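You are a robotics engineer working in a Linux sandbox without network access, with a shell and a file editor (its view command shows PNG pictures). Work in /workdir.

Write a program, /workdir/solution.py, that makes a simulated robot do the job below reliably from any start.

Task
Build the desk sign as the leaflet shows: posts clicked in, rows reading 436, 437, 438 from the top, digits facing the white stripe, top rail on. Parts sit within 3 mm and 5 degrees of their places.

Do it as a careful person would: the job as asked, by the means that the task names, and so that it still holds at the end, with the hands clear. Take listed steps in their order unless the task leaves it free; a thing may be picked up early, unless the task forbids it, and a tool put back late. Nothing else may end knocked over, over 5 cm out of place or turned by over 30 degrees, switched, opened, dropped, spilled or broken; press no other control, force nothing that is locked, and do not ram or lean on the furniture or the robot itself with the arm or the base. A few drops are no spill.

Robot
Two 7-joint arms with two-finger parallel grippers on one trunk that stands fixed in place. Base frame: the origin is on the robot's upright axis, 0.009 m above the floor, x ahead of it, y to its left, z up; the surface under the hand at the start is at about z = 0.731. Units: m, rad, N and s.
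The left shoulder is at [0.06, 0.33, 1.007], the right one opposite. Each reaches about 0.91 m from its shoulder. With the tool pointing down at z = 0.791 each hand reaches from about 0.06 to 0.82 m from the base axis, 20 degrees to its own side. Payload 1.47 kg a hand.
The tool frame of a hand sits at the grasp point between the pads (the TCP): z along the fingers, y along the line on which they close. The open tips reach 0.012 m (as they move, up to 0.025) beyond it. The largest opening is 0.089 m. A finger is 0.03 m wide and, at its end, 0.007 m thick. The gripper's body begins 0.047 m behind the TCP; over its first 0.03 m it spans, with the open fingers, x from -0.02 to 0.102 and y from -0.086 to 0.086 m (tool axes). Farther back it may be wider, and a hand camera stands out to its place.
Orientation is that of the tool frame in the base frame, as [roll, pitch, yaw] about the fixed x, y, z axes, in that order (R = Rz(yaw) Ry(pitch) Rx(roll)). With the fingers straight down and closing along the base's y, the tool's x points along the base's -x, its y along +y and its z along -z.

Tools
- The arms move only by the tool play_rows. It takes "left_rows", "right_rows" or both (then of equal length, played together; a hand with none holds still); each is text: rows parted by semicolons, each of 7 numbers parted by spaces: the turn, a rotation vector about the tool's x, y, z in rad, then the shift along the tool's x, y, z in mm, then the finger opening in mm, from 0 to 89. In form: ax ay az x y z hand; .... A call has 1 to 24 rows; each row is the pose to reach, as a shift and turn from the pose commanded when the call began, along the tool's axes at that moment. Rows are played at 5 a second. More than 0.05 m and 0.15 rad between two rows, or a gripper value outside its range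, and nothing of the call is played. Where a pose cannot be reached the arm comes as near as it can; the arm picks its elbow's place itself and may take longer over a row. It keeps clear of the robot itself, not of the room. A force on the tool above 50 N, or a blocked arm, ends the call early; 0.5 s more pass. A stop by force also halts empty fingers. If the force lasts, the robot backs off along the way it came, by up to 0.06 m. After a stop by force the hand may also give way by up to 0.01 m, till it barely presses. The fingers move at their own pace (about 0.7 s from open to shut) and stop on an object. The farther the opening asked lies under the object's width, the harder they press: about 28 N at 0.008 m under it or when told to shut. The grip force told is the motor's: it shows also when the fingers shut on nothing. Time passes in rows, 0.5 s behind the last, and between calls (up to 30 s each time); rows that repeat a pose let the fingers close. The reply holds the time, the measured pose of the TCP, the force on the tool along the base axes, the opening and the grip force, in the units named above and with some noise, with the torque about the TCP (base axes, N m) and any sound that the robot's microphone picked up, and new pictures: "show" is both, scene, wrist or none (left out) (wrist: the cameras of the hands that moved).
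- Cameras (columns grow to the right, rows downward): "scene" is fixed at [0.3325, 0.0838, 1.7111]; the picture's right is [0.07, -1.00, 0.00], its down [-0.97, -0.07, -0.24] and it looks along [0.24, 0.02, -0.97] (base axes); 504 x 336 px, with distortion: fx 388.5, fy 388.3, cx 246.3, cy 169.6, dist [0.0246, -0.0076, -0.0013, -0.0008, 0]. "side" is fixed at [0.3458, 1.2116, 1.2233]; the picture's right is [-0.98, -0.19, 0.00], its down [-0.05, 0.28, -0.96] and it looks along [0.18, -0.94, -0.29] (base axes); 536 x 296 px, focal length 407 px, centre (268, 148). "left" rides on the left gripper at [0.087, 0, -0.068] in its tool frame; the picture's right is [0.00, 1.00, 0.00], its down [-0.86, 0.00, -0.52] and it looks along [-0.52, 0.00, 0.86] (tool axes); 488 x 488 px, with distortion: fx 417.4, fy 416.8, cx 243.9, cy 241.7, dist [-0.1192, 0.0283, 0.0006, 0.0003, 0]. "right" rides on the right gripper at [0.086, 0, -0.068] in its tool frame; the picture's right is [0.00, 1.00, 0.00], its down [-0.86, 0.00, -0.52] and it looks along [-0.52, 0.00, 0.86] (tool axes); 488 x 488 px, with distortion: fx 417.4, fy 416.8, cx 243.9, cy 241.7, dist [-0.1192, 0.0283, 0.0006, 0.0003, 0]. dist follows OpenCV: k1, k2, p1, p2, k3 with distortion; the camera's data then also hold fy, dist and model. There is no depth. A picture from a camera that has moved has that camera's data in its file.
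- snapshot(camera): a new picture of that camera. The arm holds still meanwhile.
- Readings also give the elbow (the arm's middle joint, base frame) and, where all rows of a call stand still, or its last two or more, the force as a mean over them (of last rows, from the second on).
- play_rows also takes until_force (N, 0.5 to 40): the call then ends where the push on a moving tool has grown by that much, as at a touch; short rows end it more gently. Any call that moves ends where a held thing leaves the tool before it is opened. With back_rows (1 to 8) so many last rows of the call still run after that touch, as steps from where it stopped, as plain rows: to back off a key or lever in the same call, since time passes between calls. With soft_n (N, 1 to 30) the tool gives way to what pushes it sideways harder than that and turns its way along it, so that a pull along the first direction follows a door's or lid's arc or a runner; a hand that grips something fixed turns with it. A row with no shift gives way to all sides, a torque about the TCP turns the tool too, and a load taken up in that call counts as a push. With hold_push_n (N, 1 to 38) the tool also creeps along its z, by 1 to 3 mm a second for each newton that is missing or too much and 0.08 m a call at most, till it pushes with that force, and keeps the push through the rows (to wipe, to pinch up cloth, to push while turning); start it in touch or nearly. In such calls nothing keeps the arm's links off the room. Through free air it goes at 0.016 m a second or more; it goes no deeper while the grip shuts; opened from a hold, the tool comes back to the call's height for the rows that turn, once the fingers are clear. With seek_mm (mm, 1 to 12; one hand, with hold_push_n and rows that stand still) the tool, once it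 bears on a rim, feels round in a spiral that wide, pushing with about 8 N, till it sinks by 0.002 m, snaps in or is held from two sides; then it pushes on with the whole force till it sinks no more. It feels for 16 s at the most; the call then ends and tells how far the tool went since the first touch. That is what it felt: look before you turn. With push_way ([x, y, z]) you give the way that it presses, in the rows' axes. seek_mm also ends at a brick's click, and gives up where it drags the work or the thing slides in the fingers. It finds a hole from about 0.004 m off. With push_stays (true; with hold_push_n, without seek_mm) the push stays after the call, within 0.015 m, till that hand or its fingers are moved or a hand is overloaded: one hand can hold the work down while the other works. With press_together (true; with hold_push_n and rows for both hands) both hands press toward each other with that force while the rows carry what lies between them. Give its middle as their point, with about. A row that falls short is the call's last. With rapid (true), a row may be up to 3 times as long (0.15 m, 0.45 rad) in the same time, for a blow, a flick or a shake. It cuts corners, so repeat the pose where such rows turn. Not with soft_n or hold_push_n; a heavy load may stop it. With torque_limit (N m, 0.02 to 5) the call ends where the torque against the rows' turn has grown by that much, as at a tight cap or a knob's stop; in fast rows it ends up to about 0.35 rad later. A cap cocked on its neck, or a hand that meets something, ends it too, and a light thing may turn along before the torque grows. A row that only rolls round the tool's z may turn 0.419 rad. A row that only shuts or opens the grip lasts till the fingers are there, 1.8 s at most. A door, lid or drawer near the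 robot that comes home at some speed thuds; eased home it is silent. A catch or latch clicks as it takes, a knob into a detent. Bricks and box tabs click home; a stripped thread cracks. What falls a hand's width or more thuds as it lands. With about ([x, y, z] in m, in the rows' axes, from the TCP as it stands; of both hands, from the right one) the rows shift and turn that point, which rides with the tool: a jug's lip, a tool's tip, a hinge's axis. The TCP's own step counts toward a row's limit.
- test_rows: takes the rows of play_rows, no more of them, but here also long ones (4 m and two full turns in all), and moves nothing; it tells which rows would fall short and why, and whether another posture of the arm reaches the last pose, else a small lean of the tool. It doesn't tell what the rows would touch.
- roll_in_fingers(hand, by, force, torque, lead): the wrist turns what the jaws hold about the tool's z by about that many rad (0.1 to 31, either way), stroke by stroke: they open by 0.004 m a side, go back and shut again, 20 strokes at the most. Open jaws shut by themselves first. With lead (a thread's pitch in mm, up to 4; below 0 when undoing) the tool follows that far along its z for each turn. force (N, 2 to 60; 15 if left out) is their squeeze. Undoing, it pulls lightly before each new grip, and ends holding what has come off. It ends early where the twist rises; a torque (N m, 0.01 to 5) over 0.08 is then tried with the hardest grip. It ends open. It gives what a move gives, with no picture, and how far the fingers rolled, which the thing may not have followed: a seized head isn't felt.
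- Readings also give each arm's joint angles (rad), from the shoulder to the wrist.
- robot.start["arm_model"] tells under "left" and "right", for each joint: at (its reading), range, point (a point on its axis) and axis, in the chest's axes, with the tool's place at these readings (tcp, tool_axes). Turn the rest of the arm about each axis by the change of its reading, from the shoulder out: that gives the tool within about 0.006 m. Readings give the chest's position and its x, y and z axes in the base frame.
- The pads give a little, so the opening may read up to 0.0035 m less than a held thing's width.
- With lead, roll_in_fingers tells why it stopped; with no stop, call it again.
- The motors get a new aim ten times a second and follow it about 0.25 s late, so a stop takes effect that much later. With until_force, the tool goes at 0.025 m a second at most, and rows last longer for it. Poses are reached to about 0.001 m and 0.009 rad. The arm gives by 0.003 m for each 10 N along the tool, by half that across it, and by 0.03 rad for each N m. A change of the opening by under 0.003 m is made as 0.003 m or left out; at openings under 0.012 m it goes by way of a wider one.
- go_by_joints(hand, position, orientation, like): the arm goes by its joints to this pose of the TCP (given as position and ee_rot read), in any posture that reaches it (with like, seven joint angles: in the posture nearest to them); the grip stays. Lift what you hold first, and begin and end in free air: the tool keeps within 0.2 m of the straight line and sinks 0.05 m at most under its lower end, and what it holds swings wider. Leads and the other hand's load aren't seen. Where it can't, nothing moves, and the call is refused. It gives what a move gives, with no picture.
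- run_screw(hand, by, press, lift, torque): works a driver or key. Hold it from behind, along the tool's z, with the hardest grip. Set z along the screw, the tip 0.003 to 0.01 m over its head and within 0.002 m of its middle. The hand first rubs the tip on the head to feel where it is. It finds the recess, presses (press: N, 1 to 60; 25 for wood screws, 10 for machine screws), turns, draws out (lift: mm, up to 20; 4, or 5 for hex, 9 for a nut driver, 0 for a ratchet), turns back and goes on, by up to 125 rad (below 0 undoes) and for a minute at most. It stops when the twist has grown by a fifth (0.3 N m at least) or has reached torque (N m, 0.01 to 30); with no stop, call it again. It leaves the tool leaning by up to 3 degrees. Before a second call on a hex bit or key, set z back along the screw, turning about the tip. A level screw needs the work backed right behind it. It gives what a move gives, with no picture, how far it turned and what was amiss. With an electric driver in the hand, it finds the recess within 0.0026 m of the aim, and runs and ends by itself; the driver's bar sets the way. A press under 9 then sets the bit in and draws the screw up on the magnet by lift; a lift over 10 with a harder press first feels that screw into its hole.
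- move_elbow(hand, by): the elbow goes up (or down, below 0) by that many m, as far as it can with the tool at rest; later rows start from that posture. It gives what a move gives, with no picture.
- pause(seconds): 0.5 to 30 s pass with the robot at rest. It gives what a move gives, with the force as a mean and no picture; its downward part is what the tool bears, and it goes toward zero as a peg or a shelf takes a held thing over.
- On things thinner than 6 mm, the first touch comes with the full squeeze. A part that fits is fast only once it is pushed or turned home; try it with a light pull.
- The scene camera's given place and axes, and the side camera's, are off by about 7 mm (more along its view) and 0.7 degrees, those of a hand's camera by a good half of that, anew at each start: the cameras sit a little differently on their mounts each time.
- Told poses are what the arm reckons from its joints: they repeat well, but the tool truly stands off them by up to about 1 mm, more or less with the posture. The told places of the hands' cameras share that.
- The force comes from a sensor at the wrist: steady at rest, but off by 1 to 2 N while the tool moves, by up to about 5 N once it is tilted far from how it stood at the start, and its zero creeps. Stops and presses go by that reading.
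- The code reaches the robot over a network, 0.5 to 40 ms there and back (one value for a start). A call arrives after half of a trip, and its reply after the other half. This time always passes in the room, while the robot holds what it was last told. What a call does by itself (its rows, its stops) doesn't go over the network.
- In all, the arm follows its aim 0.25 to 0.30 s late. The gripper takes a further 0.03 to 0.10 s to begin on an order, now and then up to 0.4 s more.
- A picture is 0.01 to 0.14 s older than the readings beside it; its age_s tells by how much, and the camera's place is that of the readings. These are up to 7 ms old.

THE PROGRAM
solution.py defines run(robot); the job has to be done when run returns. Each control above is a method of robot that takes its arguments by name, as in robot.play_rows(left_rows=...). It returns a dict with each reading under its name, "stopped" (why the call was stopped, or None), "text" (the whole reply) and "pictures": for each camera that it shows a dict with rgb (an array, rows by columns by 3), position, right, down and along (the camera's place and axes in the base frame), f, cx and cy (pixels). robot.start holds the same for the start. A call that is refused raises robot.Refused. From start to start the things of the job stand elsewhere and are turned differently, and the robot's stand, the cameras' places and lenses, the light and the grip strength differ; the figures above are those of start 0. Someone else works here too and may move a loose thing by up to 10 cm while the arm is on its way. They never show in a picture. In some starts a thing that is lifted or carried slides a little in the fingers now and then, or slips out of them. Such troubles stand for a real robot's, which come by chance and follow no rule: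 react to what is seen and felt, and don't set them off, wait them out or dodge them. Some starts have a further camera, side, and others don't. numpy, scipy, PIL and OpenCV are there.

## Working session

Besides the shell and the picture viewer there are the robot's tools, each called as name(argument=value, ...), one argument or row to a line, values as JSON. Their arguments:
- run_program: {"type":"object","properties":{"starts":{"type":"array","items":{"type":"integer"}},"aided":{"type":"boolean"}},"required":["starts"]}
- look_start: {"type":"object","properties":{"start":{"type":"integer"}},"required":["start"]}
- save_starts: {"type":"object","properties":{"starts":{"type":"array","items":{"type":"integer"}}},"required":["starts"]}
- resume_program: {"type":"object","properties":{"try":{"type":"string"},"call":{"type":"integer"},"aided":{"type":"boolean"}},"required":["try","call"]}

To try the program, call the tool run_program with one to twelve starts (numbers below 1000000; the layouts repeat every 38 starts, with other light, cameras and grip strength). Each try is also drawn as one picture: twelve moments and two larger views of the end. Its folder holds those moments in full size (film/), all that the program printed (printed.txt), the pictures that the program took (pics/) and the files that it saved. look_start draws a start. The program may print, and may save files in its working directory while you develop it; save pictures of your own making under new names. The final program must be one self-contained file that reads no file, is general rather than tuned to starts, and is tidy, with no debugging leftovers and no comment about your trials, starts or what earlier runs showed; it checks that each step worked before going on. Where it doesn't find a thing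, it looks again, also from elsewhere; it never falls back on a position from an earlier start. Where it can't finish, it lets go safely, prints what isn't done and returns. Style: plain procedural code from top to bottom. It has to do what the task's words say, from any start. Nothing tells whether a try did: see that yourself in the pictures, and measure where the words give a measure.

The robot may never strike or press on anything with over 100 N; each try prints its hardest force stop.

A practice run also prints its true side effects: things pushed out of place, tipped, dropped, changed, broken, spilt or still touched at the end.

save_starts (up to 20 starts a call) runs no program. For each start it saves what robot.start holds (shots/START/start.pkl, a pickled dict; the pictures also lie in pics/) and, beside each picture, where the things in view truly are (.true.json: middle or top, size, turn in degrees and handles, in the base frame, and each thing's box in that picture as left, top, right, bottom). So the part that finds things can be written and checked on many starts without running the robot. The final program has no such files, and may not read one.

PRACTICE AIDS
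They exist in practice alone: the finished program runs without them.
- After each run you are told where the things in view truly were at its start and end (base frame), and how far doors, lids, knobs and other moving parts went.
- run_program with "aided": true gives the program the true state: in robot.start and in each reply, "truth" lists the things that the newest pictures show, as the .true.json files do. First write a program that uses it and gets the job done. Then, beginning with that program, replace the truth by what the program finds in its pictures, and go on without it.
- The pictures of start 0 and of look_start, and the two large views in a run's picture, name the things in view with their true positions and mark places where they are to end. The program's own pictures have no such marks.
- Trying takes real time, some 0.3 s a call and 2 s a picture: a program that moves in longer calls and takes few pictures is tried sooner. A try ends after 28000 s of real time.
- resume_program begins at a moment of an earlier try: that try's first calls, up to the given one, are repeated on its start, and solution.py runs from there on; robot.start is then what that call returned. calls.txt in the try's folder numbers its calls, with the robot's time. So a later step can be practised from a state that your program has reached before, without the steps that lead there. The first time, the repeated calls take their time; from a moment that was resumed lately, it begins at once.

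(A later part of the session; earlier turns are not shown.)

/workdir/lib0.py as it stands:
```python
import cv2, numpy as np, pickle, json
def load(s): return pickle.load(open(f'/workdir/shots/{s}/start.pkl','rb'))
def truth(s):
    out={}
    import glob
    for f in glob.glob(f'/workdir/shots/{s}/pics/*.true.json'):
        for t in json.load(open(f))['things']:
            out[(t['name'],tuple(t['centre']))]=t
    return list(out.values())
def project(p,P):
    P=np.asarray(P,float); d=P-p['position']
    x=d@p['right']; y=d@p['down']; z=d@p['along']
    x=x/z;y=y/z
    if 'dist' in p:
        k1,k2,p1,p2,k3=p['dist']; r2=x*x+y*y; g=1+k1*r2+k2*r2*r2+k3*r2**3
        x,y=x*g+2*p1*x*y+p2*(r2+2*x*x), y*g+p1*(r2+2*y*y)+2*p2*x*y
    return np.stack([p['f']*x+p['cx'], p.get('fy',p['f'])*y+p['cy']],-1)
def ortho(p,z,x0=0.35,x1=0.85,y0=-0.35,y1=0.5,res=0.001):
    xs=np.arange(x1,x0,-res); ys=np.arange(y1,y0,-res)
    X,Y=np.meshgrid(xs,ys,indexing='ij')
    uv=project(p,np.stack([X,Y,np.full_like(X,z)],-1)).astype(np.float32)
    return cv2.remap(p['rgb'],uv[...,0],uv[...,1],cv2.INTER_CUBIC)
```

View /workdir/v/a.png

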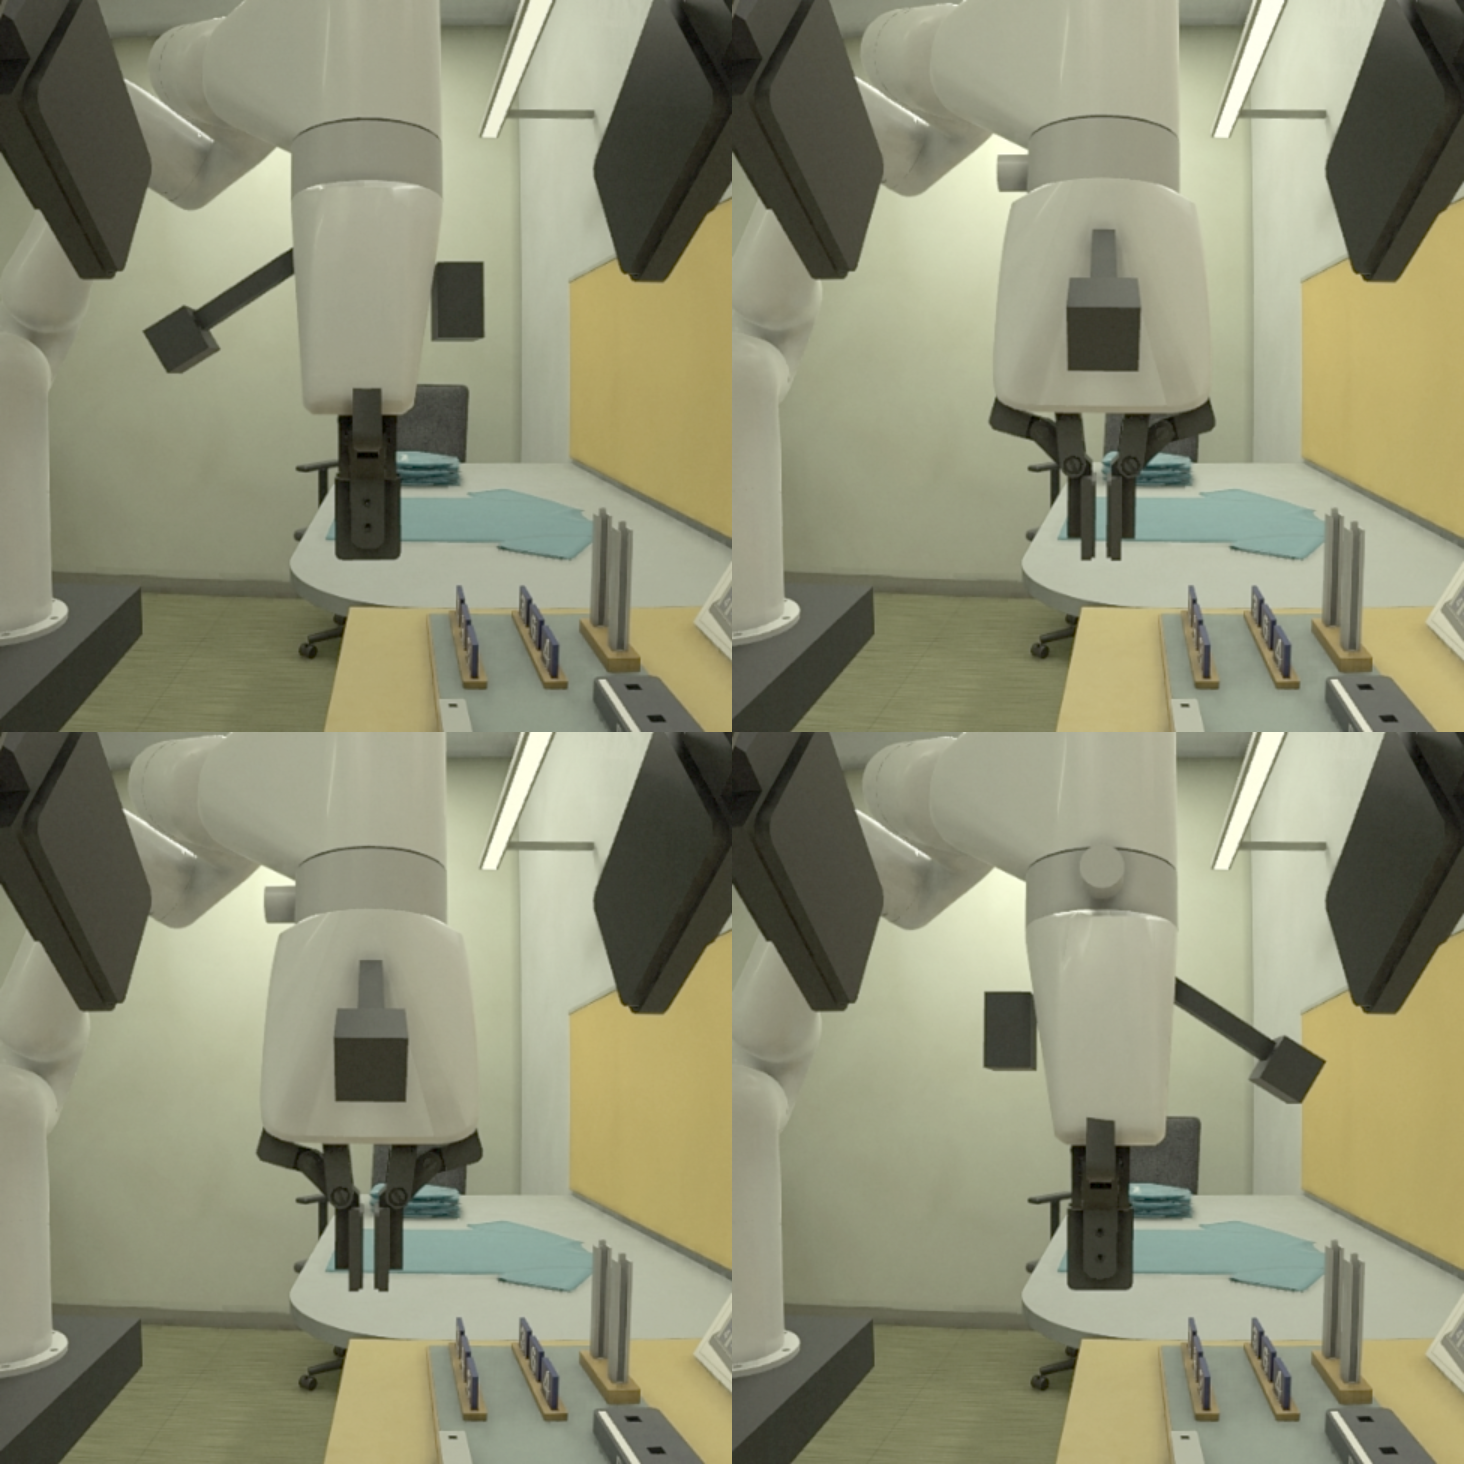

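```bash
cd /workdir; cat > base1.py <<'E'
import numpy as np, pickle, json
from scipy.spatial.transform import Rotation as Rot
np.set_printoptions(precision=4, suppress=True, linewidth=200)
Ry = lambda a: Rot.from_euler("y", a, degrees=True).as_matrix()
Rx = lambda a: Rot.from_euler("x", a, degrees=True).as_matrix()
Rz = lambda a: Rot.from_euler("z", a, degrees=True).as_matrix()
DOWN = np.diag([-1., 1., -1.])
S = {}
shots = []
def pose(h):
    r = S["r"]
    return np.array(r[h + "_position"]), Rot.from_euler("xyz", r[h + "_ee_rot"]).as_matrix()
def init(robot):
    S["robot"] = robot; S["r"] = robot.start
    for h in ("left", "right"):
        S[h] = pose(h); S[h + "g"] = 89
def report(h, tag=""):
    p1, R1 = pose(h); r = S["r"]; p, R = S[h]
    extra = [l for l in r["text"].split("\n") if not l.startswith(("left", "right", "chest", "t:"))]
    print(tag, h, "t", r["t"], p1, "err", np.round((p1 - p) * 1000, 1), np.round(1000 * Rot.from_matrix(R1 @ R.T).as_rotvec()), "F", r[h + "_contact_force"], "T", r[h + "_wrist_torque"], "w", r[h + "_gripper_width"], r[h + "_grip_force"], r["stopped"], extra)
def move(h, p=None, R=None, g=None, step=0.04, hold=0, quiet=False, **kw):
    p0, R0 = S[h]
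    p = p0 if p is None else np.array(p, float); R = R0 if R is None else R
    if g is not None: S[h + "g"] = g
    d = R0.T @ (p - p0); w = Rot.from_matrix(R0.T @ R).as_rotvec()
    n = int(max(1, np.ceil(np.linalg.norm(d) / step), np.ceil(np.linalg.norm(w) / 0.14)))
    n = min(n, 24 - hold)
    rows = "; ".join(" ".join("%.4f" % v for v in [*(w * min(k, n) / n), *(d * 1000 * min(k, n) / n), S[h + "g"]]) for k in range(1, n + 1 + hold))
    S["r"] = S["robot"].play_rows(**{h + "_rows": rows}, **kw)
    S[h] = (p, R)
    if not quiet or S["r"]["stopped"]: report(h)
    if S["r"]["stopped"] or np.linalg.norm(pose(h)[0] - p) > 0.004 or "hold_push_n" in kw: S[h] = pose(h)
    return S["r"]
def settle(h, n=2):
    tgt = S[h]
    for _ in range(n):
        S[h] = pose(h); move(h, *tgt)
def joints(h, p, R, like=None):
    kw = {} if like is None else {"like": list(like)}
    S["r"] = S["robot"].go_by_joints(hand=h, position=list(p), orientation=list(Rot.from_matrix(R).as_euler("xyz")), **kw)
    S[h] = (np.array(p, float), R); report(h, "J")
def snap(c, tag=""):
    r = S["robot"].snapshot(camera=c)
    shots.append(dict(cam=c, tag=tag, pic=r["pictures"][c], truth=r.get("truth"), r={k: v for k, v in S["r"].items() if k != "pictures"}))
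    pickle.dump(shots, open("shots.pkl", "wb"))
    return r
def board(T):
    p = np.array(sorted([t["centre"] for t in T if "post" in t["name"]], key=lambda c: -c[1]))
    L = np.linalg.norm(p[0] - p[3]); ey = (p[0] - p[3]) / L; ey[2] = 0; ex = np.array([ey[1], -ey[0], 0])
    return p.mean(0), np.array([ex, ey, [0, 0, 1]]).T, L / 0.45, p
E
cat base1.py > solution.py; cat >> solution.py <<'E'
def run(robot):
    init(robot)
    o, B, s, posts = board(robot.start["truth"])
    print(o, s)
    h = "left"
    R = B @ Ry(-20) @ DOWN
    foot = np.array([0.66, 0.099, 0.762])
    for tp, Rv in (([0, 0.0, 0.10], Ry(0)), ([0, 0.03, 0.06], Ry(-20)), ([-0.02, -0.03, 0.08], Rz(40)), ([0, 0.0, 0.16], Rz(90) @ Ry(20)), ([0, 0.05, 0.06], Rz(90) @ Ry(20))):
        move(h, foot + tp + [0, 0, 0.1], B @ Rv @ DOWN, quiet=True)
        move(h, foot + tp, B @ Rv @ DOWN); snap(h, "foot")
        move(h, foot + tp + [0, 0, 0.1], B @ Rv @ DOWN, quiet=True)
    top = posts[1] + [0, 0, 0.0715 * s]
    move(h, top + [0, 0, 0.06], R, g=35)
    settle(h, 3)
    move(h, top + [0, 0, -0.004], R, step=0.02)
    settle(h, 3); snap(h, "pre")
    move(h, g=0); snap(h, "grip")
    move(h, top + [0, 0, 0.01], R, step=0.005)
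    move(h, top + [0, 0, 0.05], R, step=0.02); snap(h, "lifted")
    move(h, [0.55, 0.09, 0.97], R); settle(h, 1); snap(h, "held")
    joints("right", [0.55, -0.035, 0.90], Rx(59) @ Rz(90) @ DOWN); snap("right", "tenon")
    move("right", [0.55, -0.035, 1.0]); snap("right", "top")
    move("right", [0.55, -0.035, 0.90])
    move(h, [0.55, 0.09, 0.97], Rz(90) @ R); snap("right", "tenon2")
    move(h, [0.55, 0.09, 0.97], R)
    move("right", [0.45, -0.2, 1.0])
    sock = foot + B @ [0, 0.025 * s, 0]
    tcp = sock + [0, 0, 0.143 * s - 0.004]
    move(h, tcp + [0, 0, 0.03], R)
    move(h, tcp + [0, 0, 0.004], R, step=0.01); settle(h, 2); snap(h, "hover")
    for k in range(10):
        r = move(h, S[h][0] - [0, 0, 0.002], until_force=30)
        if r["stopped"]: break
    snap(h, "in")
    move(h, g=35); snap(h, "open")
    move(h, S[h][0] + [0, 0, 0.05]); snap(h, "up")
E
```

```text
(no output)
```

run_program(
  starts=[0],
  aided=true,
)

```text
start 0: the program ran to its end; ended at 66 s after 66 calls; force stops 0; side effects: none; picture: runs/005_start0/film.png
truly, at the start (base frame, m): number four tile middle [0.547, 0.296, 0.76], turned -93.0 degrees; number three tile middle [0.619, 0.349, 0.76], turned -93.0 degrees; number eight tile middle [0.528, -0.086, 0.76], turned -93.0 degrees; number four tile middle [0.614, 0.238, 0.76], turned -93.0 degrees; number three tile middle [0.531, -0.031, 0.76], turned -93.0 degrees; number seven tile middle [0.598, -0.09, 0.76], turned -93.0 degrees; number four tile middle [0.595, -0.145, 0.76], turned -93.0 degrees; number three tile middle [0.544, 0.241, 0.76], turned -93.0 degrees; number six tile middle [0.617, 0.293, 0.76], turned -93.0 degrees; sign top rail middle [0.514, 0.089, 0.748], turned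 88.0 degrees; grooved post middle [0.688, 0.314, 0.81], turned -93.0 degrees; grooved post middle [0.685, 0.256, 0.81], turned -93.0 degrees; grooved post middle [0.669, -0.059, 0.81], turned -93.0 degrees; grooved post middle [0.667, -0.117, 0.81], turned -93.0 degrees; number two tile middle [0.549, 0.352, 0.76], turned -93.0 degrees; filler cap middle [0.498, -0.301, 0.74], turned 87.0 degrees
truly, at the end (base frame, m): number four tile middle [0.547, 0.296, 0.76], turned -93.0 degrees; number three tile middle [0.619, 0.349, 0.76], turned -93.0 degrees; number eight tile middle [0.528, -0.086, 0.76], turned -93.0 degrees; number four tile middle [0.614, 0.238, 0.76], turned -93.0 degrees; number three tile middle [0.531, -0.031, 0.76], turned -93.0 degrees; number seven tile middle [0.598, -0.09, 0.76], turned -93.0 degrees; number four tile middle [0.595, -0.145, 0.76], turned -93.0 degrees; number three tile middle [0.544, 0.241, 0.76], turned -93.0 degrees; number six tile middle [0.617, 0.293, 0.76], turned -93.0 degrees; sign top rail middle [0.514, 0.089, 0.748], turned 88.0 degrees; grooved post middle [0.688, 0.314, 0.81], turned -93.0 degrees; grooved post middle [0.552, 0.091, 0.809], turned -23.0 degrees; grooved post middle [0.669, -0.059, 0.81], turned -93.0 degrees; grooved post middle [0.667, -0.117, 0.81], turned -93.0 degrees; sign foot middle [0.66, 0.099, 0.751], turned -93.0 degrees; sign parts board middle [0.602, 0.102, 0.743], turned -93.0 degrees
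w 0.0 22.2 stopped in row 5 (left hand): the held thing left the tool; the commanded pose is now the measured one ['heard: thud', 'stopped in row 5 (left hand): the held thing left the tool; the commanded pose is now the measured one']
 right t 50.7 [ 0.4491 -0.1996  1.0001] err [-0.9  0.4  0.1] [ 3. -0. -3.] F [-0.5, -0.3, -1.6] T [0.23, -0.05, -0.1] w 0.0888 0.0 None []
 left t 53.4 [0.6605 0.1224 0.9249] err [-0.7 -0.5 -0.2] [ 2.  2. -2.] F [-0.1, 0.4, -0.1] T [-0.05, -0.02, -0.02] w 0.0 23.0 None []
 left t 55.3 [0.6616 0.1222 0.8996] err [ 0.4 -0.7  0.5] [ 2.  2. -1.] F [-0.1, 0.4, 0.0] T [-0.05, -0.02, -0.01] w 0.0 22.8 None []
 left t 56.1 [0.6604 0.1235 0.8993] err [-0.8  0.6  0.2] [ 2.  3. -1.] F [0.0, 0.5, -0.1] T [-0.07, 0.0, -0.02] w 0.0 22.8 None []
 left t 56.8 [0.6617 0.1228 0.8989] err [ 0.5 -0.1 -0.2] [-4. -5.  4.] F [-0.1, 0.4, 0.2] T [-0.06, 0.0, -0.02] w 0.0 22.7 None []
 left t 57.5 [0.6618 0.1229 0.8968] err [ 0.6 -0.  -0.3] [-4. -3.  4.] F [0.0, 0.4, -0.1] T [-0.06, 0.0, -0.01] w 0.0 22.2 None []
 left t 58.3 [0.6616 0.123  0.8948] err [ 0.4  0.1 -0.3] [-4. -3.  4.] F [-0.3, 0.4, 0.0] T [-0.05, -0.04, -0.01] w 0.0 22.7 None []
 left t 59.0 [0.6616 0.1231 0.8925] err [ 0.4  0.2 -0.6] [-4. -3.  4.] F [0.0, 0.2, 0.1] T [-0.03, 0.01, -0.01] w 0.0 22.9 None []
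 left t 59.7 [0.6616 0.1231 0.8902] err [ 0.4  0.2 -0.9] [-4. -3.  4.] F [-0.2, 0.3, -0.1] T [-0.04, -0.04, -0.01] w 0.0 22.7 None []
 left t 60.5 [0.6617 0.1231 0.8882] err [ 0.5  0.2 -0.9] [-4. -3.  4.] F [-0.1, 0.4, 0.1] T [-0.05, 0.0, -0.01] w 0.0 22.1 None []
 left t 61.2 [0.6617 0.1232 0.8871] err [ 0.5  0.3 -0. ] [-4. -3.  4.] F [-0.1, 0.4, 0.1] T [-0.06, -0.01, -0.02] w 0.0 22.9 None []
 left t 61.9 [0.6616 0.1231 0.8849] err [ 0.4  0.2 -0.2] [-4. -3.  4.] F [0.0, 0.4, -0.1] T [-0.05, -0.01, -0.02] w 0.0 22.9 None []
 left t 62.7 [0.6618 0.1229 0.8825] err [ 0.6 -0.  -0.6] [-4. -3.  4.] F [-0.2, 0.4, 0.1] T [-0.05, -0.03, -0.02] w 0.0 22.8 None []
 left t 63.4 [0.6617 0.1229 0.8805] err [ 0.5 -0.  -0.6] [-4. -3.  4.] F [-0.2, 0.4, 0.0] T [-0.06, -0.02, -0.02] w 0.0 22.8 None []
 left t 64.1 [0.6618 0.1231 0.8785] err [ 0.6  0.2 -0.6] [-4. -3.  4.] F [-0.2, 0.4, 0.0] T [-0.05, -0.02, -0.01] w 0.0 22.5 None []
 left t 65.3 [0.6619 0.1231 0.8785] err [ 0.7  0.2 -0.6] [-4. -3.  4.] F [-0.1, 0.3, 0.0] T [-0.05, -0.02, -0.01] w 0.0348 0.0 None []
 left t 66.2 [0.6608 0.1238 0.9288] err [-0.4  0.9 -0.3] [-4. -3.  4.] F [-0.2, 0.3, -0.2] T [-0.05, -0.03, -0.02] w 0.0348 0.1 None []
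```

```bash
cd /workdir; head -32 runs/005_start0/printed.txt | cut -c1-230; cat > show.py <<'E'
import sys,pickle,cv2,numpy as np
S=pickle.load(open(sys.argv[1]+'/shots.pkl','rb'))
idx=[int(a) for a in sys.argv[2:]] or range(len(S))
ims=[]
for i in idx:
    im=S[i]['pic']['rgb'][...,::-1]
    if S[i]['cam'] in('left','right'): im=im[::-1,::-1]
    im=cv2.resize((255*(im/255.)**0.75).astype(np.uint8),(488,488)); cv2.putText(im,f"{i} {S[i]['tag']}",(5,480),0,0.7,(0,255,255),2); ims.append(im)
n=3 if len(ims)>4 else 2
while len(ims)%n: ims.append(ims[0]*0)
cv2.imwrite('v/a.png',np.vstack([np.hstack(ims[i:i+n]) for i in range(0,len(ims),n)]))
E
python3 show.py runs/005_start0 4 5 6 7 8 9 10 11 12
```

```text
[0.6772 0.0985 0.81  ] 0.9589139947788414
 left t 3.7 [0.6602 0.0995 0.8637] err [0.2 0.5 1.7] [-1. -2. -2.] F [-0.2, -0.1, 0.2] T [0.01, -0.04, 0.0] w 0.0888 0.1 None []
 left t 7.4 [0.6606 0.1295 0.8228] err [0.6 0.5 0.8] [ 1. -0. -1.] F [0.0, 0.0, 0.2] T [-0.01, -0.01, 0.0] w 0.0888 0.0 None []
 left t 11.7 [0.6406 0.0698 0.8425] err [0.6 0.8 0.5] [ 2.  0. -2.] F [-0.1, -0.1, -0.1] T [0.02, -0.03, 0.0] w 0.0888 0.1 None []
 left t 16.0 [0.6607 0.099  0.9228] err [0.7 0.  0.8] [-0. -1. -3.] F [0.1, -0.1, 0.0] T [0.01, 0.0, -0.01] w 0.0888 0.0 None []
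 left t 20.2 [0.6602 0.1485 0.8228] err [ 0.2 -0.5  0.8] [ 2.  0. -2.] F [0.0, 0.1, -0.3] T [-0.02, 0.0, 0.0] w 0.0888 0.0 None []
 left t 25.2 [0.6855 0.2554 0.9387] err [ 0.5 -0.6  0.1] [-2. -2.  2.] F [-0.2, 0.2, 0.0] T [-0.03, -0.03, -0.01] w 0.0348 0.0 None []
 left t 26.8 [0.6843 0.2566 0.9385] err [-0.7  0.6 -0.1] [-2. -2.  2.] F [-0.2, 0.4, -0.2] T [-0.06, -0.04, -0.02] w 0.0348 0.1 None []
 left t 27.5 [0.6853 0.2567 0.9386] err [0.3 0.7 0. ] [-2. -2.  2.] F [-0.1, 0.2, 0.0] T [-0.04, -0.02, -0.01] w 0.0348 0.0 None []
 left t 28.2 [0.6852 0.2556 0.938 ] err [ 0.2 -0.4 -0.6] [ 4.  4. -3.] F [-0.1, 0.2, -0.1] T [-0.03, -0.02, -0.01] w 0.0348 0.0 None []
 left t 29.5 [0.6844 0.2559 0.8749] err [-0.6 -0.1  0.3] [ 4.  4. -3.] F [-0.1, 0.3, -0.1] T [-0.05, -0.03, -0.01] w 0.0348 0.0 None []
 left t 30.3 [0.6854 0.2558 0.8744] err [ 0.4 -0.2 -0.2] [ 4.  4. -3.] F [-0.2, 0.3, -0.2] T [-0.05, -0.03, -0.01] w 0.0348 0.0 None []
 left t 31.0 [0.6847 0.2566 0.8748] err [-0.3  0.6  0.2] [-6. -7. -3.] F [-0.4, 0.2, 0.0] T [-0.03, -0.06, -0.01] w 0.0348 0.1 None []
 left t 31.7 [0.6848 0.2561 0.8747] err [-0.2  0.1  0.1] [4. 3. 6.] F [-0.1, 0.2, -0.2] T [-0.04, -0.03, -0.01] w 0.0348 0.1 None []
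 left t 32.9 [0.6849 0.2559 0.8745] err [-0.1 -0.1 -0.1] [4. 3. 6.] F [-0.3, 0.2, -0.1] T [-0.04, -0.04, -0.01] w 0.0137 28.4 None []
 left t 34.0 [0.6855 0.2553 0.8887] err [ 0.5 -0.7  0.1] [3. 1. 6.] F [-0.2, 0.3, -0.8] T [-0.05, -0.05, -0.02] w 0.0137 27.9 None []
 left t 35.2 [0.6854 0.2559 0.9284] err [ 0.4 -0.1 -0.2] [4. 5. 8.] F [-0.1, 0.3, -0.9] T [-0.04, -0.03, -0.02] w 0.0137 28.1 None []
 left t 36.9 [0.5509 0.0894 0.9697] err [ 0.9 -0.6 -0.3] [4. 3. 6.] F [-0.4, 0.3, -0.6] T [-0.04, -0.05, -0.02] w 0.0137 27.8 None []
 left t 37.7 [0.5501 0.0892 0.9702] err [ 0.1 -0.8  0.2] [ 4.  3. -3.] F [0.0, 0.2, -0.6] T [-0.03, -0.01, -0.01] w 0.0137 28.1 None []
J right t 42.1 [ 0.5505 -0.0352  0.8999] err [ 0.5 -0.2 -0.1] [-3. -1.  3.] F [-0.9, 0.0, -1.6] T [0.21, -0.08, -0.14] w 0.0888 0.1 None []
 right t 43.4 [ 0.5502 -0.0352  1.0005] err [ 0.2 -0.2  0.5] [ 1. -0. -1.] F [-1.0, -0.4, -1.7] T [0.27, -0.1, -0.16] w 0.0888 0.1 None []
 right t 44.5 [ 0.5501 -0.0347  0.9006] err [0.1 0.3 0.6] [ 5. -0.  1.] F [-0.6, -0.2, -1.2] T [0.19, -0.06, -0.1] w 0.0888 0.1 None []
 left t 47.5 [0.5504 0.0897 0.9698] err [ 0.4 -0.3 -0.2] [ 2.  3. -0.] F [-0.1, 0.9, -0.8] T [-0.1, -0.03, -0.01] w 0.0133 27.2 None []
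 left t 49.0 [0.5505 0.0893 0.9711] err [ 0.5 -0.7  1.1] [  0.   4. 971.] F [-0.3, 0.6, 0.0] T [-0.08, -0.04, -0.03] w 0.0 22.2 stopped in row 5 (left hand): the held thing left the tool; the commanded pose is now the measured one
 right t 50.7 [ 0.4491 -0.1996  1.0001] err [-0.9  0.4  0.1] [ 3. -0. -3.] F [-0.5, -0.3, -1.6] T [0.23, -0.05, -0.1] w 0.0888 0.0 None []
 left t 53.4 [0.6605 0.1224 0.9249] err [-0.7 -0.5 -0.2] [ 2.  2. -2.] F [-0.1, 0.4, -0.1] T [-0.05, -0.02, -0.02] w 0.0 23.0 None []
 left t 55.3 [0.6616 0.1222 0.8996] err [ 0.4 -0.7  0.5] [ 2.  2. -1.] F [-0.1, 0.4, 0.0] T [-0.05, -0.02, -0.01] w 0.0 22.8 None []
 left t 56.1 [0.6604 0.1235 0.8993] err [-0.8  0.6  0.2] [ 2.  3. -1.] F [0.0, 0.5, -0.1] T [-0.07, 0.0, -0.02] w 0.0 22.8 None []
 left t 56.8 [0.6617 0.1228 0.8989] err [ 0.5 -0.1 -0.2] [-4. -5.  4.] F [-0.1, 0.4, 0.2] T [-0.06, 0.0, -0.02] w 0.0 22.7 None []
 left t 57.5 [0.6618 0.1229 0.8968] err [ 0.6 -0.  -0.3] [-4. -3.  4.] F [0.0, 0.4, -0.1] T [-0.06, 0.0, -0.01] w 0.0 22.2 None []
 left t 58.3 [0.6616 0.123  0.8948] err [ 0.4  0.1 -0.3] [-4. -3.  4.] F [-0.3, 0.4, 0.0] T [-0.05, -0.04, -0.01] w 0.0 22.7 None []
 left t 59.0 [0.6616 0.1231 0.8925] err [ 0.4  0.2 -0.6] [-4. -3.  4.] F [0.0, 0.2, 0.1] T [-0.03, 0.01, -0.01] w 0.0 22.9 None []
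```

View /workdir/v/a.png

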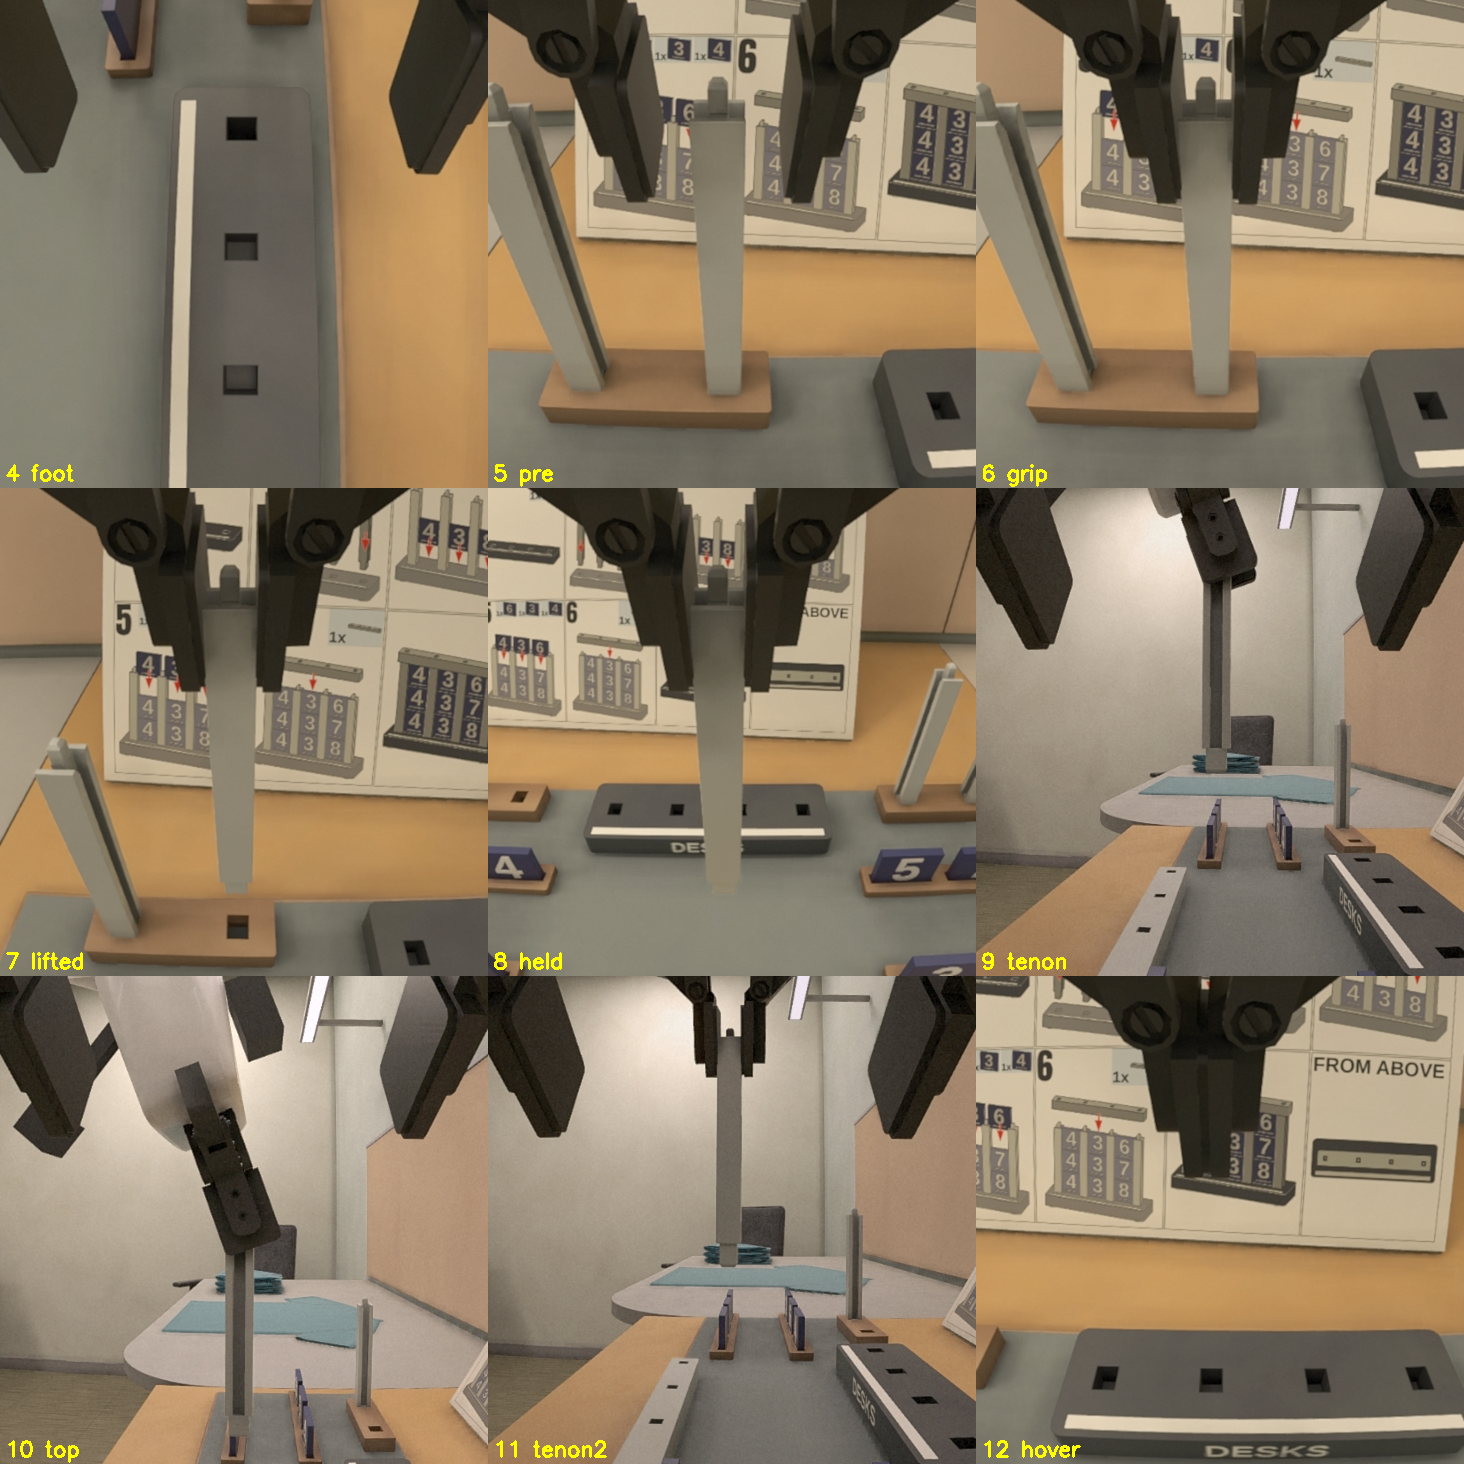

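```bash
cd /workdir; python3 -c "
import pickle,cv2,numpy as np
S=pickle.load(open('runs/005_start0/shots.pkl','rb'))
ims=[s['pic']['rgb'][::-1,::-1,::-1] for s in S]
def c(i,x,y,w=60): return cv2.resize((255*(ims[i][y-w//2:y+w//2,x-w//2:x+w//2]/255.)**0.7).astype(np.uint8),(360,360),interpolation=cv2.INTER_CUBIC)
cv2.imwrite('v/a.png',np.vstack([np.hstack([c(9,240,270),c(11,240,278),c(11,242,65),c(10,238,445)]),np.hstack([c(4,240,245),c(4,240,380),c(7,236,410,80),c(5,228,105,80)])]))
"
```

```text
(no output)
```

View /workdir/v/a.png

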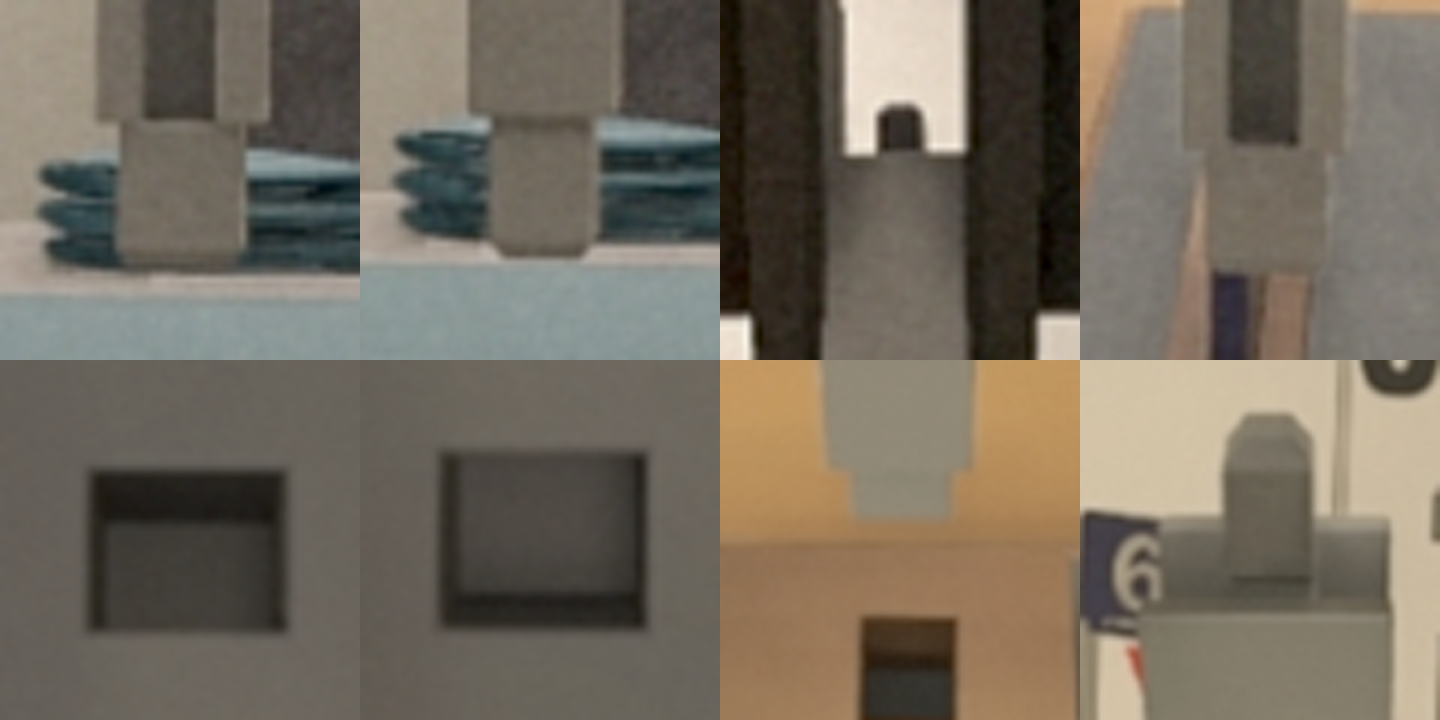

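```bash
cd /workdir; cat > reach0.py <<'E'
from lib0 import *
exec(open('base1.py').read())
def stretch(h,p,R):
    sh=np.array([0.06,0.33 if h=='left' else -0.33,1.007])
    d=p-0.2468*R[:,2]-sh; a=d@R[:,2]; r=np.sqrt(d@d-a*a)
    return np.hypot(a,r-0.076)
def minlean(h,tip,B,kind,lim=0.635):
    sg=1 if h=='left' else -1
    for th in range(0,65,5):
        R=B@(Rx(-sg*th)@Rz(90*sg)@DOWN if kind=='face' else Ry(-th)@DOWN)
        if stretch(h,tip-0.018*R[:,2],R)<lim: return th
    return 99
for s in range(38):
    T=truth(s); o,B,sc,p=board(T)
    foot=o+B@np.array([-0.018,0,-0.05])*sc
    out=f"{s:2d} {sc:.2f} {foot[:2]} "
    for kind in('face','edge'):
        out+=f"| {kind} "
        for h in('left','right'):
            out+=h[0]+':'+','.join('%2d'%minlean(h,foot+B@np.array([0,y,0.128+0.04])*sc,B,kind) for y in(0.05,0,-0.05))+' '
        out+=' pick own '+','.join('%2d'%minlean(h,o+B@np.array([-0.073,y,-0.025])*sc,B,kind) for h,y in(('left',0.142),('right',-0.2),('right',-0.258),('left',-0.258),('right',0.2)))
    print(out)
E
python3 reach0.py
```

```text
 0 0.96 [0.66   0.0993] | face l: 0, 0, 0 r:30,20,10  pick own  0, 0, 0, 5,50| edge l: 0, 0, 0 r:25,15,10  pick own  0, 0, 0, 5,99
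 1 1.08 [0.6846 0.0743] | face l: 0, 0,10 r:40,30,20  pick own  0, 0, 0,30,55| edge l: 0, 0, 5 r:25,20,10  pick own  0, 0, 0,25,99
 2 1.07 [0.7399 0.1473] | face l:10,20,30 r:99,99,99  pick own  0, 0, 0,40,99| edge l: 5,10,15 r:55,40,35  pick own  0, 0, 0,35,99
 3 1.01 [0.6879 0.092 ] | face l: 0, 0,10 r:40,30,20  pick own  0, 0, 0,15,99| edge l: 0, 0, 5 r:35,25,15  pick own  0, 0, 0,10,99
 4 1.06 [0.7061 0.0437] | face l:20,25,30 r:35,25,15  pick own  0, 0, 0,35,60| edge l: 5,10,15 r:30,20,10  pick own  0, 0, 0,25,99
 5 0.98 [0.7204 0.0464] | face l:20,25,35 r:45,35,25  pick own  0, 0, 0,40,99| edge l: 5,10,15 r:30,20,15  pick own  0, 0, 0,30,99
 6 1.03 [0.6221 0.0651] | face l: 0, 0, 0 r:15, 5, 0  pick own  0, 0, 0,15,20| edge l: 0, 0, 0 r:10, 5, 0  pick own  0, 0, 0,20,20
 7 0.94 [0.6706 0.0679] | face l: 0, 0, 5 r:30,20,10  pick own  0, 0, 0,15,40| edge l: 0, 0, 5 r:25,15,10  pick own  0, 0, 0,10,55
 8 0.98 [ 0.6967 -0.0053] | face l:20,25,35 r:25,15, 5  pick own  0, 0, 0,40,35| edge l:10,10,15 r:20,10, 5  pick own  0, 0, 0,35,40
 9 1.02 [0.6973 0.166 ] | face l: 0, 0, 0 r:99,99,50  pick own  0, 0, 0,10,99| edge l: 0, 0, 0 r:50,35,25  pick own  0, 0, 0,10,99
10 0.94 [0.6276 0.0113] | face l: 0, 0, 0 r: 5, 0, 0  pick own  0, 0, 0,25,10| edge l: 0, 0, 0 r: 5, 0, 0  pick own  0, 0, 0,30,10
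11 0.95 [0.7107 0.1256] | face l: 0, 5,10 r:99,99,60  pick own  0, 0, 0,25,99| edge l: 0, 5, 5 r:40,30,25  pick own  0, 0, 0,25,99
12 1.05 [0.6432 0.0593] | face l: 0, 0, 0 r:20,15, 5  pick own  0, 0, 0,25,25| edge l: 0, 0, 0 r:15,10, 5  pick own  0, 0, 0,30,25
13 0.98 [0.7026 0.2057] | face l: 0, 0, 0 r:99,99,99  pick own  0, 0, 0,10,99| edge l: 0, 0, 0 r:60,45,35  pick own  0, 0, 0, 5,99
14 1.06 [0.623 0.166] | face l: 0, 0, 0 r:40,30,20  pick own  0, 0, 0, 0,99| edge l: 0, 0, 0 r:30,20,15  pick own  0, 0, 0, 0,99
15 0.93 [0.6575 0.0374] | face l: 0, 0, 5 r:20,10, 0  pick own  0, 0, 0,20,25| edge l: 0, 0, 5 r:15, 5, 0  pick own  0, 0, 0,20,30
16 0.94 [0.7045 0.1225] | face l: 0, 0,10 r:60,45,35  pick own  0, 0, 0,15,99| edge l: 0, 0, 5 r:40,30,20  pick own  0, 0, 0,10,99
17 0.96 [ 0.668  -0.0106] | face l: 0,10,15 r:15, 5, 0  pick own  0, 0, 0,40,15| edge l: 0, 5,15 r:10, 5, 0  pick own  0, 0, 0,50,15
18 0.95 [0.6257 0.0652] | face l: 0, 0, 0 r:15, 5, 0  pick own  0, 0, 0,10,20| edge l: 0, 0, 0 r:10, 5, 0  pick own  0, 0, 0,10,25
19 0.98 [ 0.6577 -0.0182] | face l: 0, 5,15 r:10, 0, 0  pick own  0, 0, 0,40,15| edge l: 0, 5,10 r: 5, 0, 0  pick own  0, 0, 0,50,10
20 1.05 [0.6296 0.0239] | face l: 0, 0, 0 r:10, 0, 0  pick own  0, 0, 0,25,15| edge l: 0, 0, 0 r:10, 0, 0  pick own  0, 0, 0,30,20
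21 0.95 [0.6801 0.0272] | face l: 0, 5,15 r:25,20,10  pick own  0, 0, 0,35,30| edge l: 0, 5,10 r:15,10, 5  pick own  0, 0, 0,35,25
22 1.01 [0.6703 0.0727] | face l: 0, 0, 5 r:30,20,10  pick own  0, 0, 0,20,45| edge l: 0, 0, 5 r:25,15,10  pick own  0, 0, 0,20,50
23 0.96 [0.6945 0.0688] | face l: 0, 5,15 r:35,25,15  pick own  0, 0, 0,20,55| edge l: 0, 5, 5 r:30,20,10  pick own  0, 0, 0,15,99
24 1.06 [ 0.6607 -0.0017] | face l: 0, 5,15 r:15, 5, 0  pick own  0, 0, 0,35,25| edge l: 0, 5,10 r:10, 5, 0  pick own  0, 0, 0,40,25
25 0.97 [0.6762 0.0953] | face l: 0, 0, 0 r:40,30,20  pick own  0, 0, 0,15,55| edge l: 0, 0, 0 r:25,20,10  pick own  0, 0, 0,15,60
26 1.06 [0.6845 0.0617] | face l: 0, 5,15 r:40,30,25  pick own  0, 0, 0,35,40| edge l: 0, 5,10 r:20,15,10  pick own  0, 0, 0,45,35
27 0.99 [0.6782 0.0135] | face l: 0,10,20 r:20,15, 5  pick own  0, 0, 0,30,30| edge l: 0, 5,10 r:15,10, 5  pick own  0, 0, 0,25,35
28 1.03 [0.6654 0.0404] | face l: 0, 0,10 r:25,15, 5  pick own  0, 0, 0,25,30| edge l: 0, 0, 5 r:15,10, 5  pick own  0, 0, 0,30,35
29 0.93 [0.6832 0.2069] | face l: 0, 0, 0 r:99,99,55  pick own  0, 0, 0, 0,99| edge l: 0, 0, 0 r:55,40,30  pick own  0, 0, 0, 0,99
30 0.96 [0.6963 0.1073] | face l: 0, 0, 5 r:55,45,35  pick own  0, 0, 0,20,99| edge l: 0, 0, 5 r:30,25,15  pick own  0, 0, 0,20,99
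31 1.02 [0.6696 0.1345] | face l: 0, 0, 0 r:45,35,25  pick own  0, 0, 0, 5,99| edge l: 0, 0, 0 r:35,25,15  pick own  0, 0, 0, 5,99
32 0.94 [ 0.7034 -0.0079] | face l:15,20,30 r:30,20,15  pick own  0, 0, 0,55,30| edge l:10,15,20 r:15,10, 5  pick own  0, 0, 0,55,25
33 1.01 [0.6254 0.0494] | face l: 0, 0, 0 r:10, 0, 0  pick own  0, 0, 0,15,20| edge l: 0, 0, 0 r:10, 0, 0  pick own  0, 0, 0,15,25
34 0.93 [0.7234 0.0295] | face l:35,40,45 r:40,30,20  pick own  0, 0, 0,40,55| edge l:10,10,15 r:30,20,15  pick own  0, 0, 0,25,99
35 0.93 [0.7071 0.0372] | face l:15,20,25 r:35,25,15  pick own  0, 0, 0,30,45| edge l: 5,10,10 r:25,20,10  pick own  0, 0, 0,25,55
36 0.98 [0.6732 0.026 ] | face l: 0, 5,15 r:25,15, 5  pick own  0, 0, 0,30,30| edge l: 0, 5,10 r:15,10, 5  pick own  0, 0, 0,30,25
37 1.08 [0.6687 0.0426] | face l: 0, 0,15 r:30,20,10  pick own  0, 0, 0,35,30| edge l: 0, 0,10 r:20,10, 5  pick own  0, 0, 0,45,30
```

```bash
cd /workdir; cat base1.py > solution.py; cat >> solution.py <<'E'
def run(robot):
    init(robot)
    o, B, s, posts = board(robot.start["truth"])
    foot = o + B @ np.array([-0.018, 0, -0.0502]) * s
    print(o, s, foot)
    for h, i in (("left", 1), ("left", 0), ("right", 2), ("right", 3)):
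        if i == 2: move("left", [0.45, 0.3, 1.05], DOWN, quiet=True)
        R = B @ Ry(-20) @ DOWN
        top = o + B @ np.array([0, (0.225, 0.165, -0.165, -0.225)[i], 0.0715]) * s
        move(h, top + [0, 0, 0.06], R, g=35, quiet=True)
        move(h, top + [0, 0, -0.004], R, step=0.02)
        move(h, g=0)
        grip_err = pose(h)[0] - (top + [0, 0, -0.004])
        move(h, top + [0, 0, 0.04], R, step=0.02, quiet=True)
        sock = foot + B @ [0, (0.075, 0.025, -0.025, -0.075)[i] * s, 0]
        tcp = sock + [0, 0, 0.143 * s - 0.004] + grip_err * [1, 0, 1]
        move(h, tcp + [0, 0, 0.022], R, quiet=True)
        move(h, tcp + [0, 0, 0.008], R, step=0.01)
        S[h] = pose(h); move(h, tcp + [0, 0, 0.003], R); snap(h, "hover")
        r = move(h, tcp - [0, 0, 0.017], step=0.001, until_force=5)
        print("depth", tcp[2] - pose(h)[0][2]); snap(h, "touch")
        r = move(h, hold=3, hold_push_n=30, seek_mm=4, push_way=list(S[h][1].T @ [0, 0, -1]))
        print("depth", tcp[2] - pose(h)[0][2])
        snap(h, "in")
        move(h, g=30)
        move(h, S[h][0] + [0, 0, 0.05], quiet=True); r = snap(h, "up")
        print([t for t in r["truth"] if "post" in t["name"]])
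E
```

```text
(no output)
```

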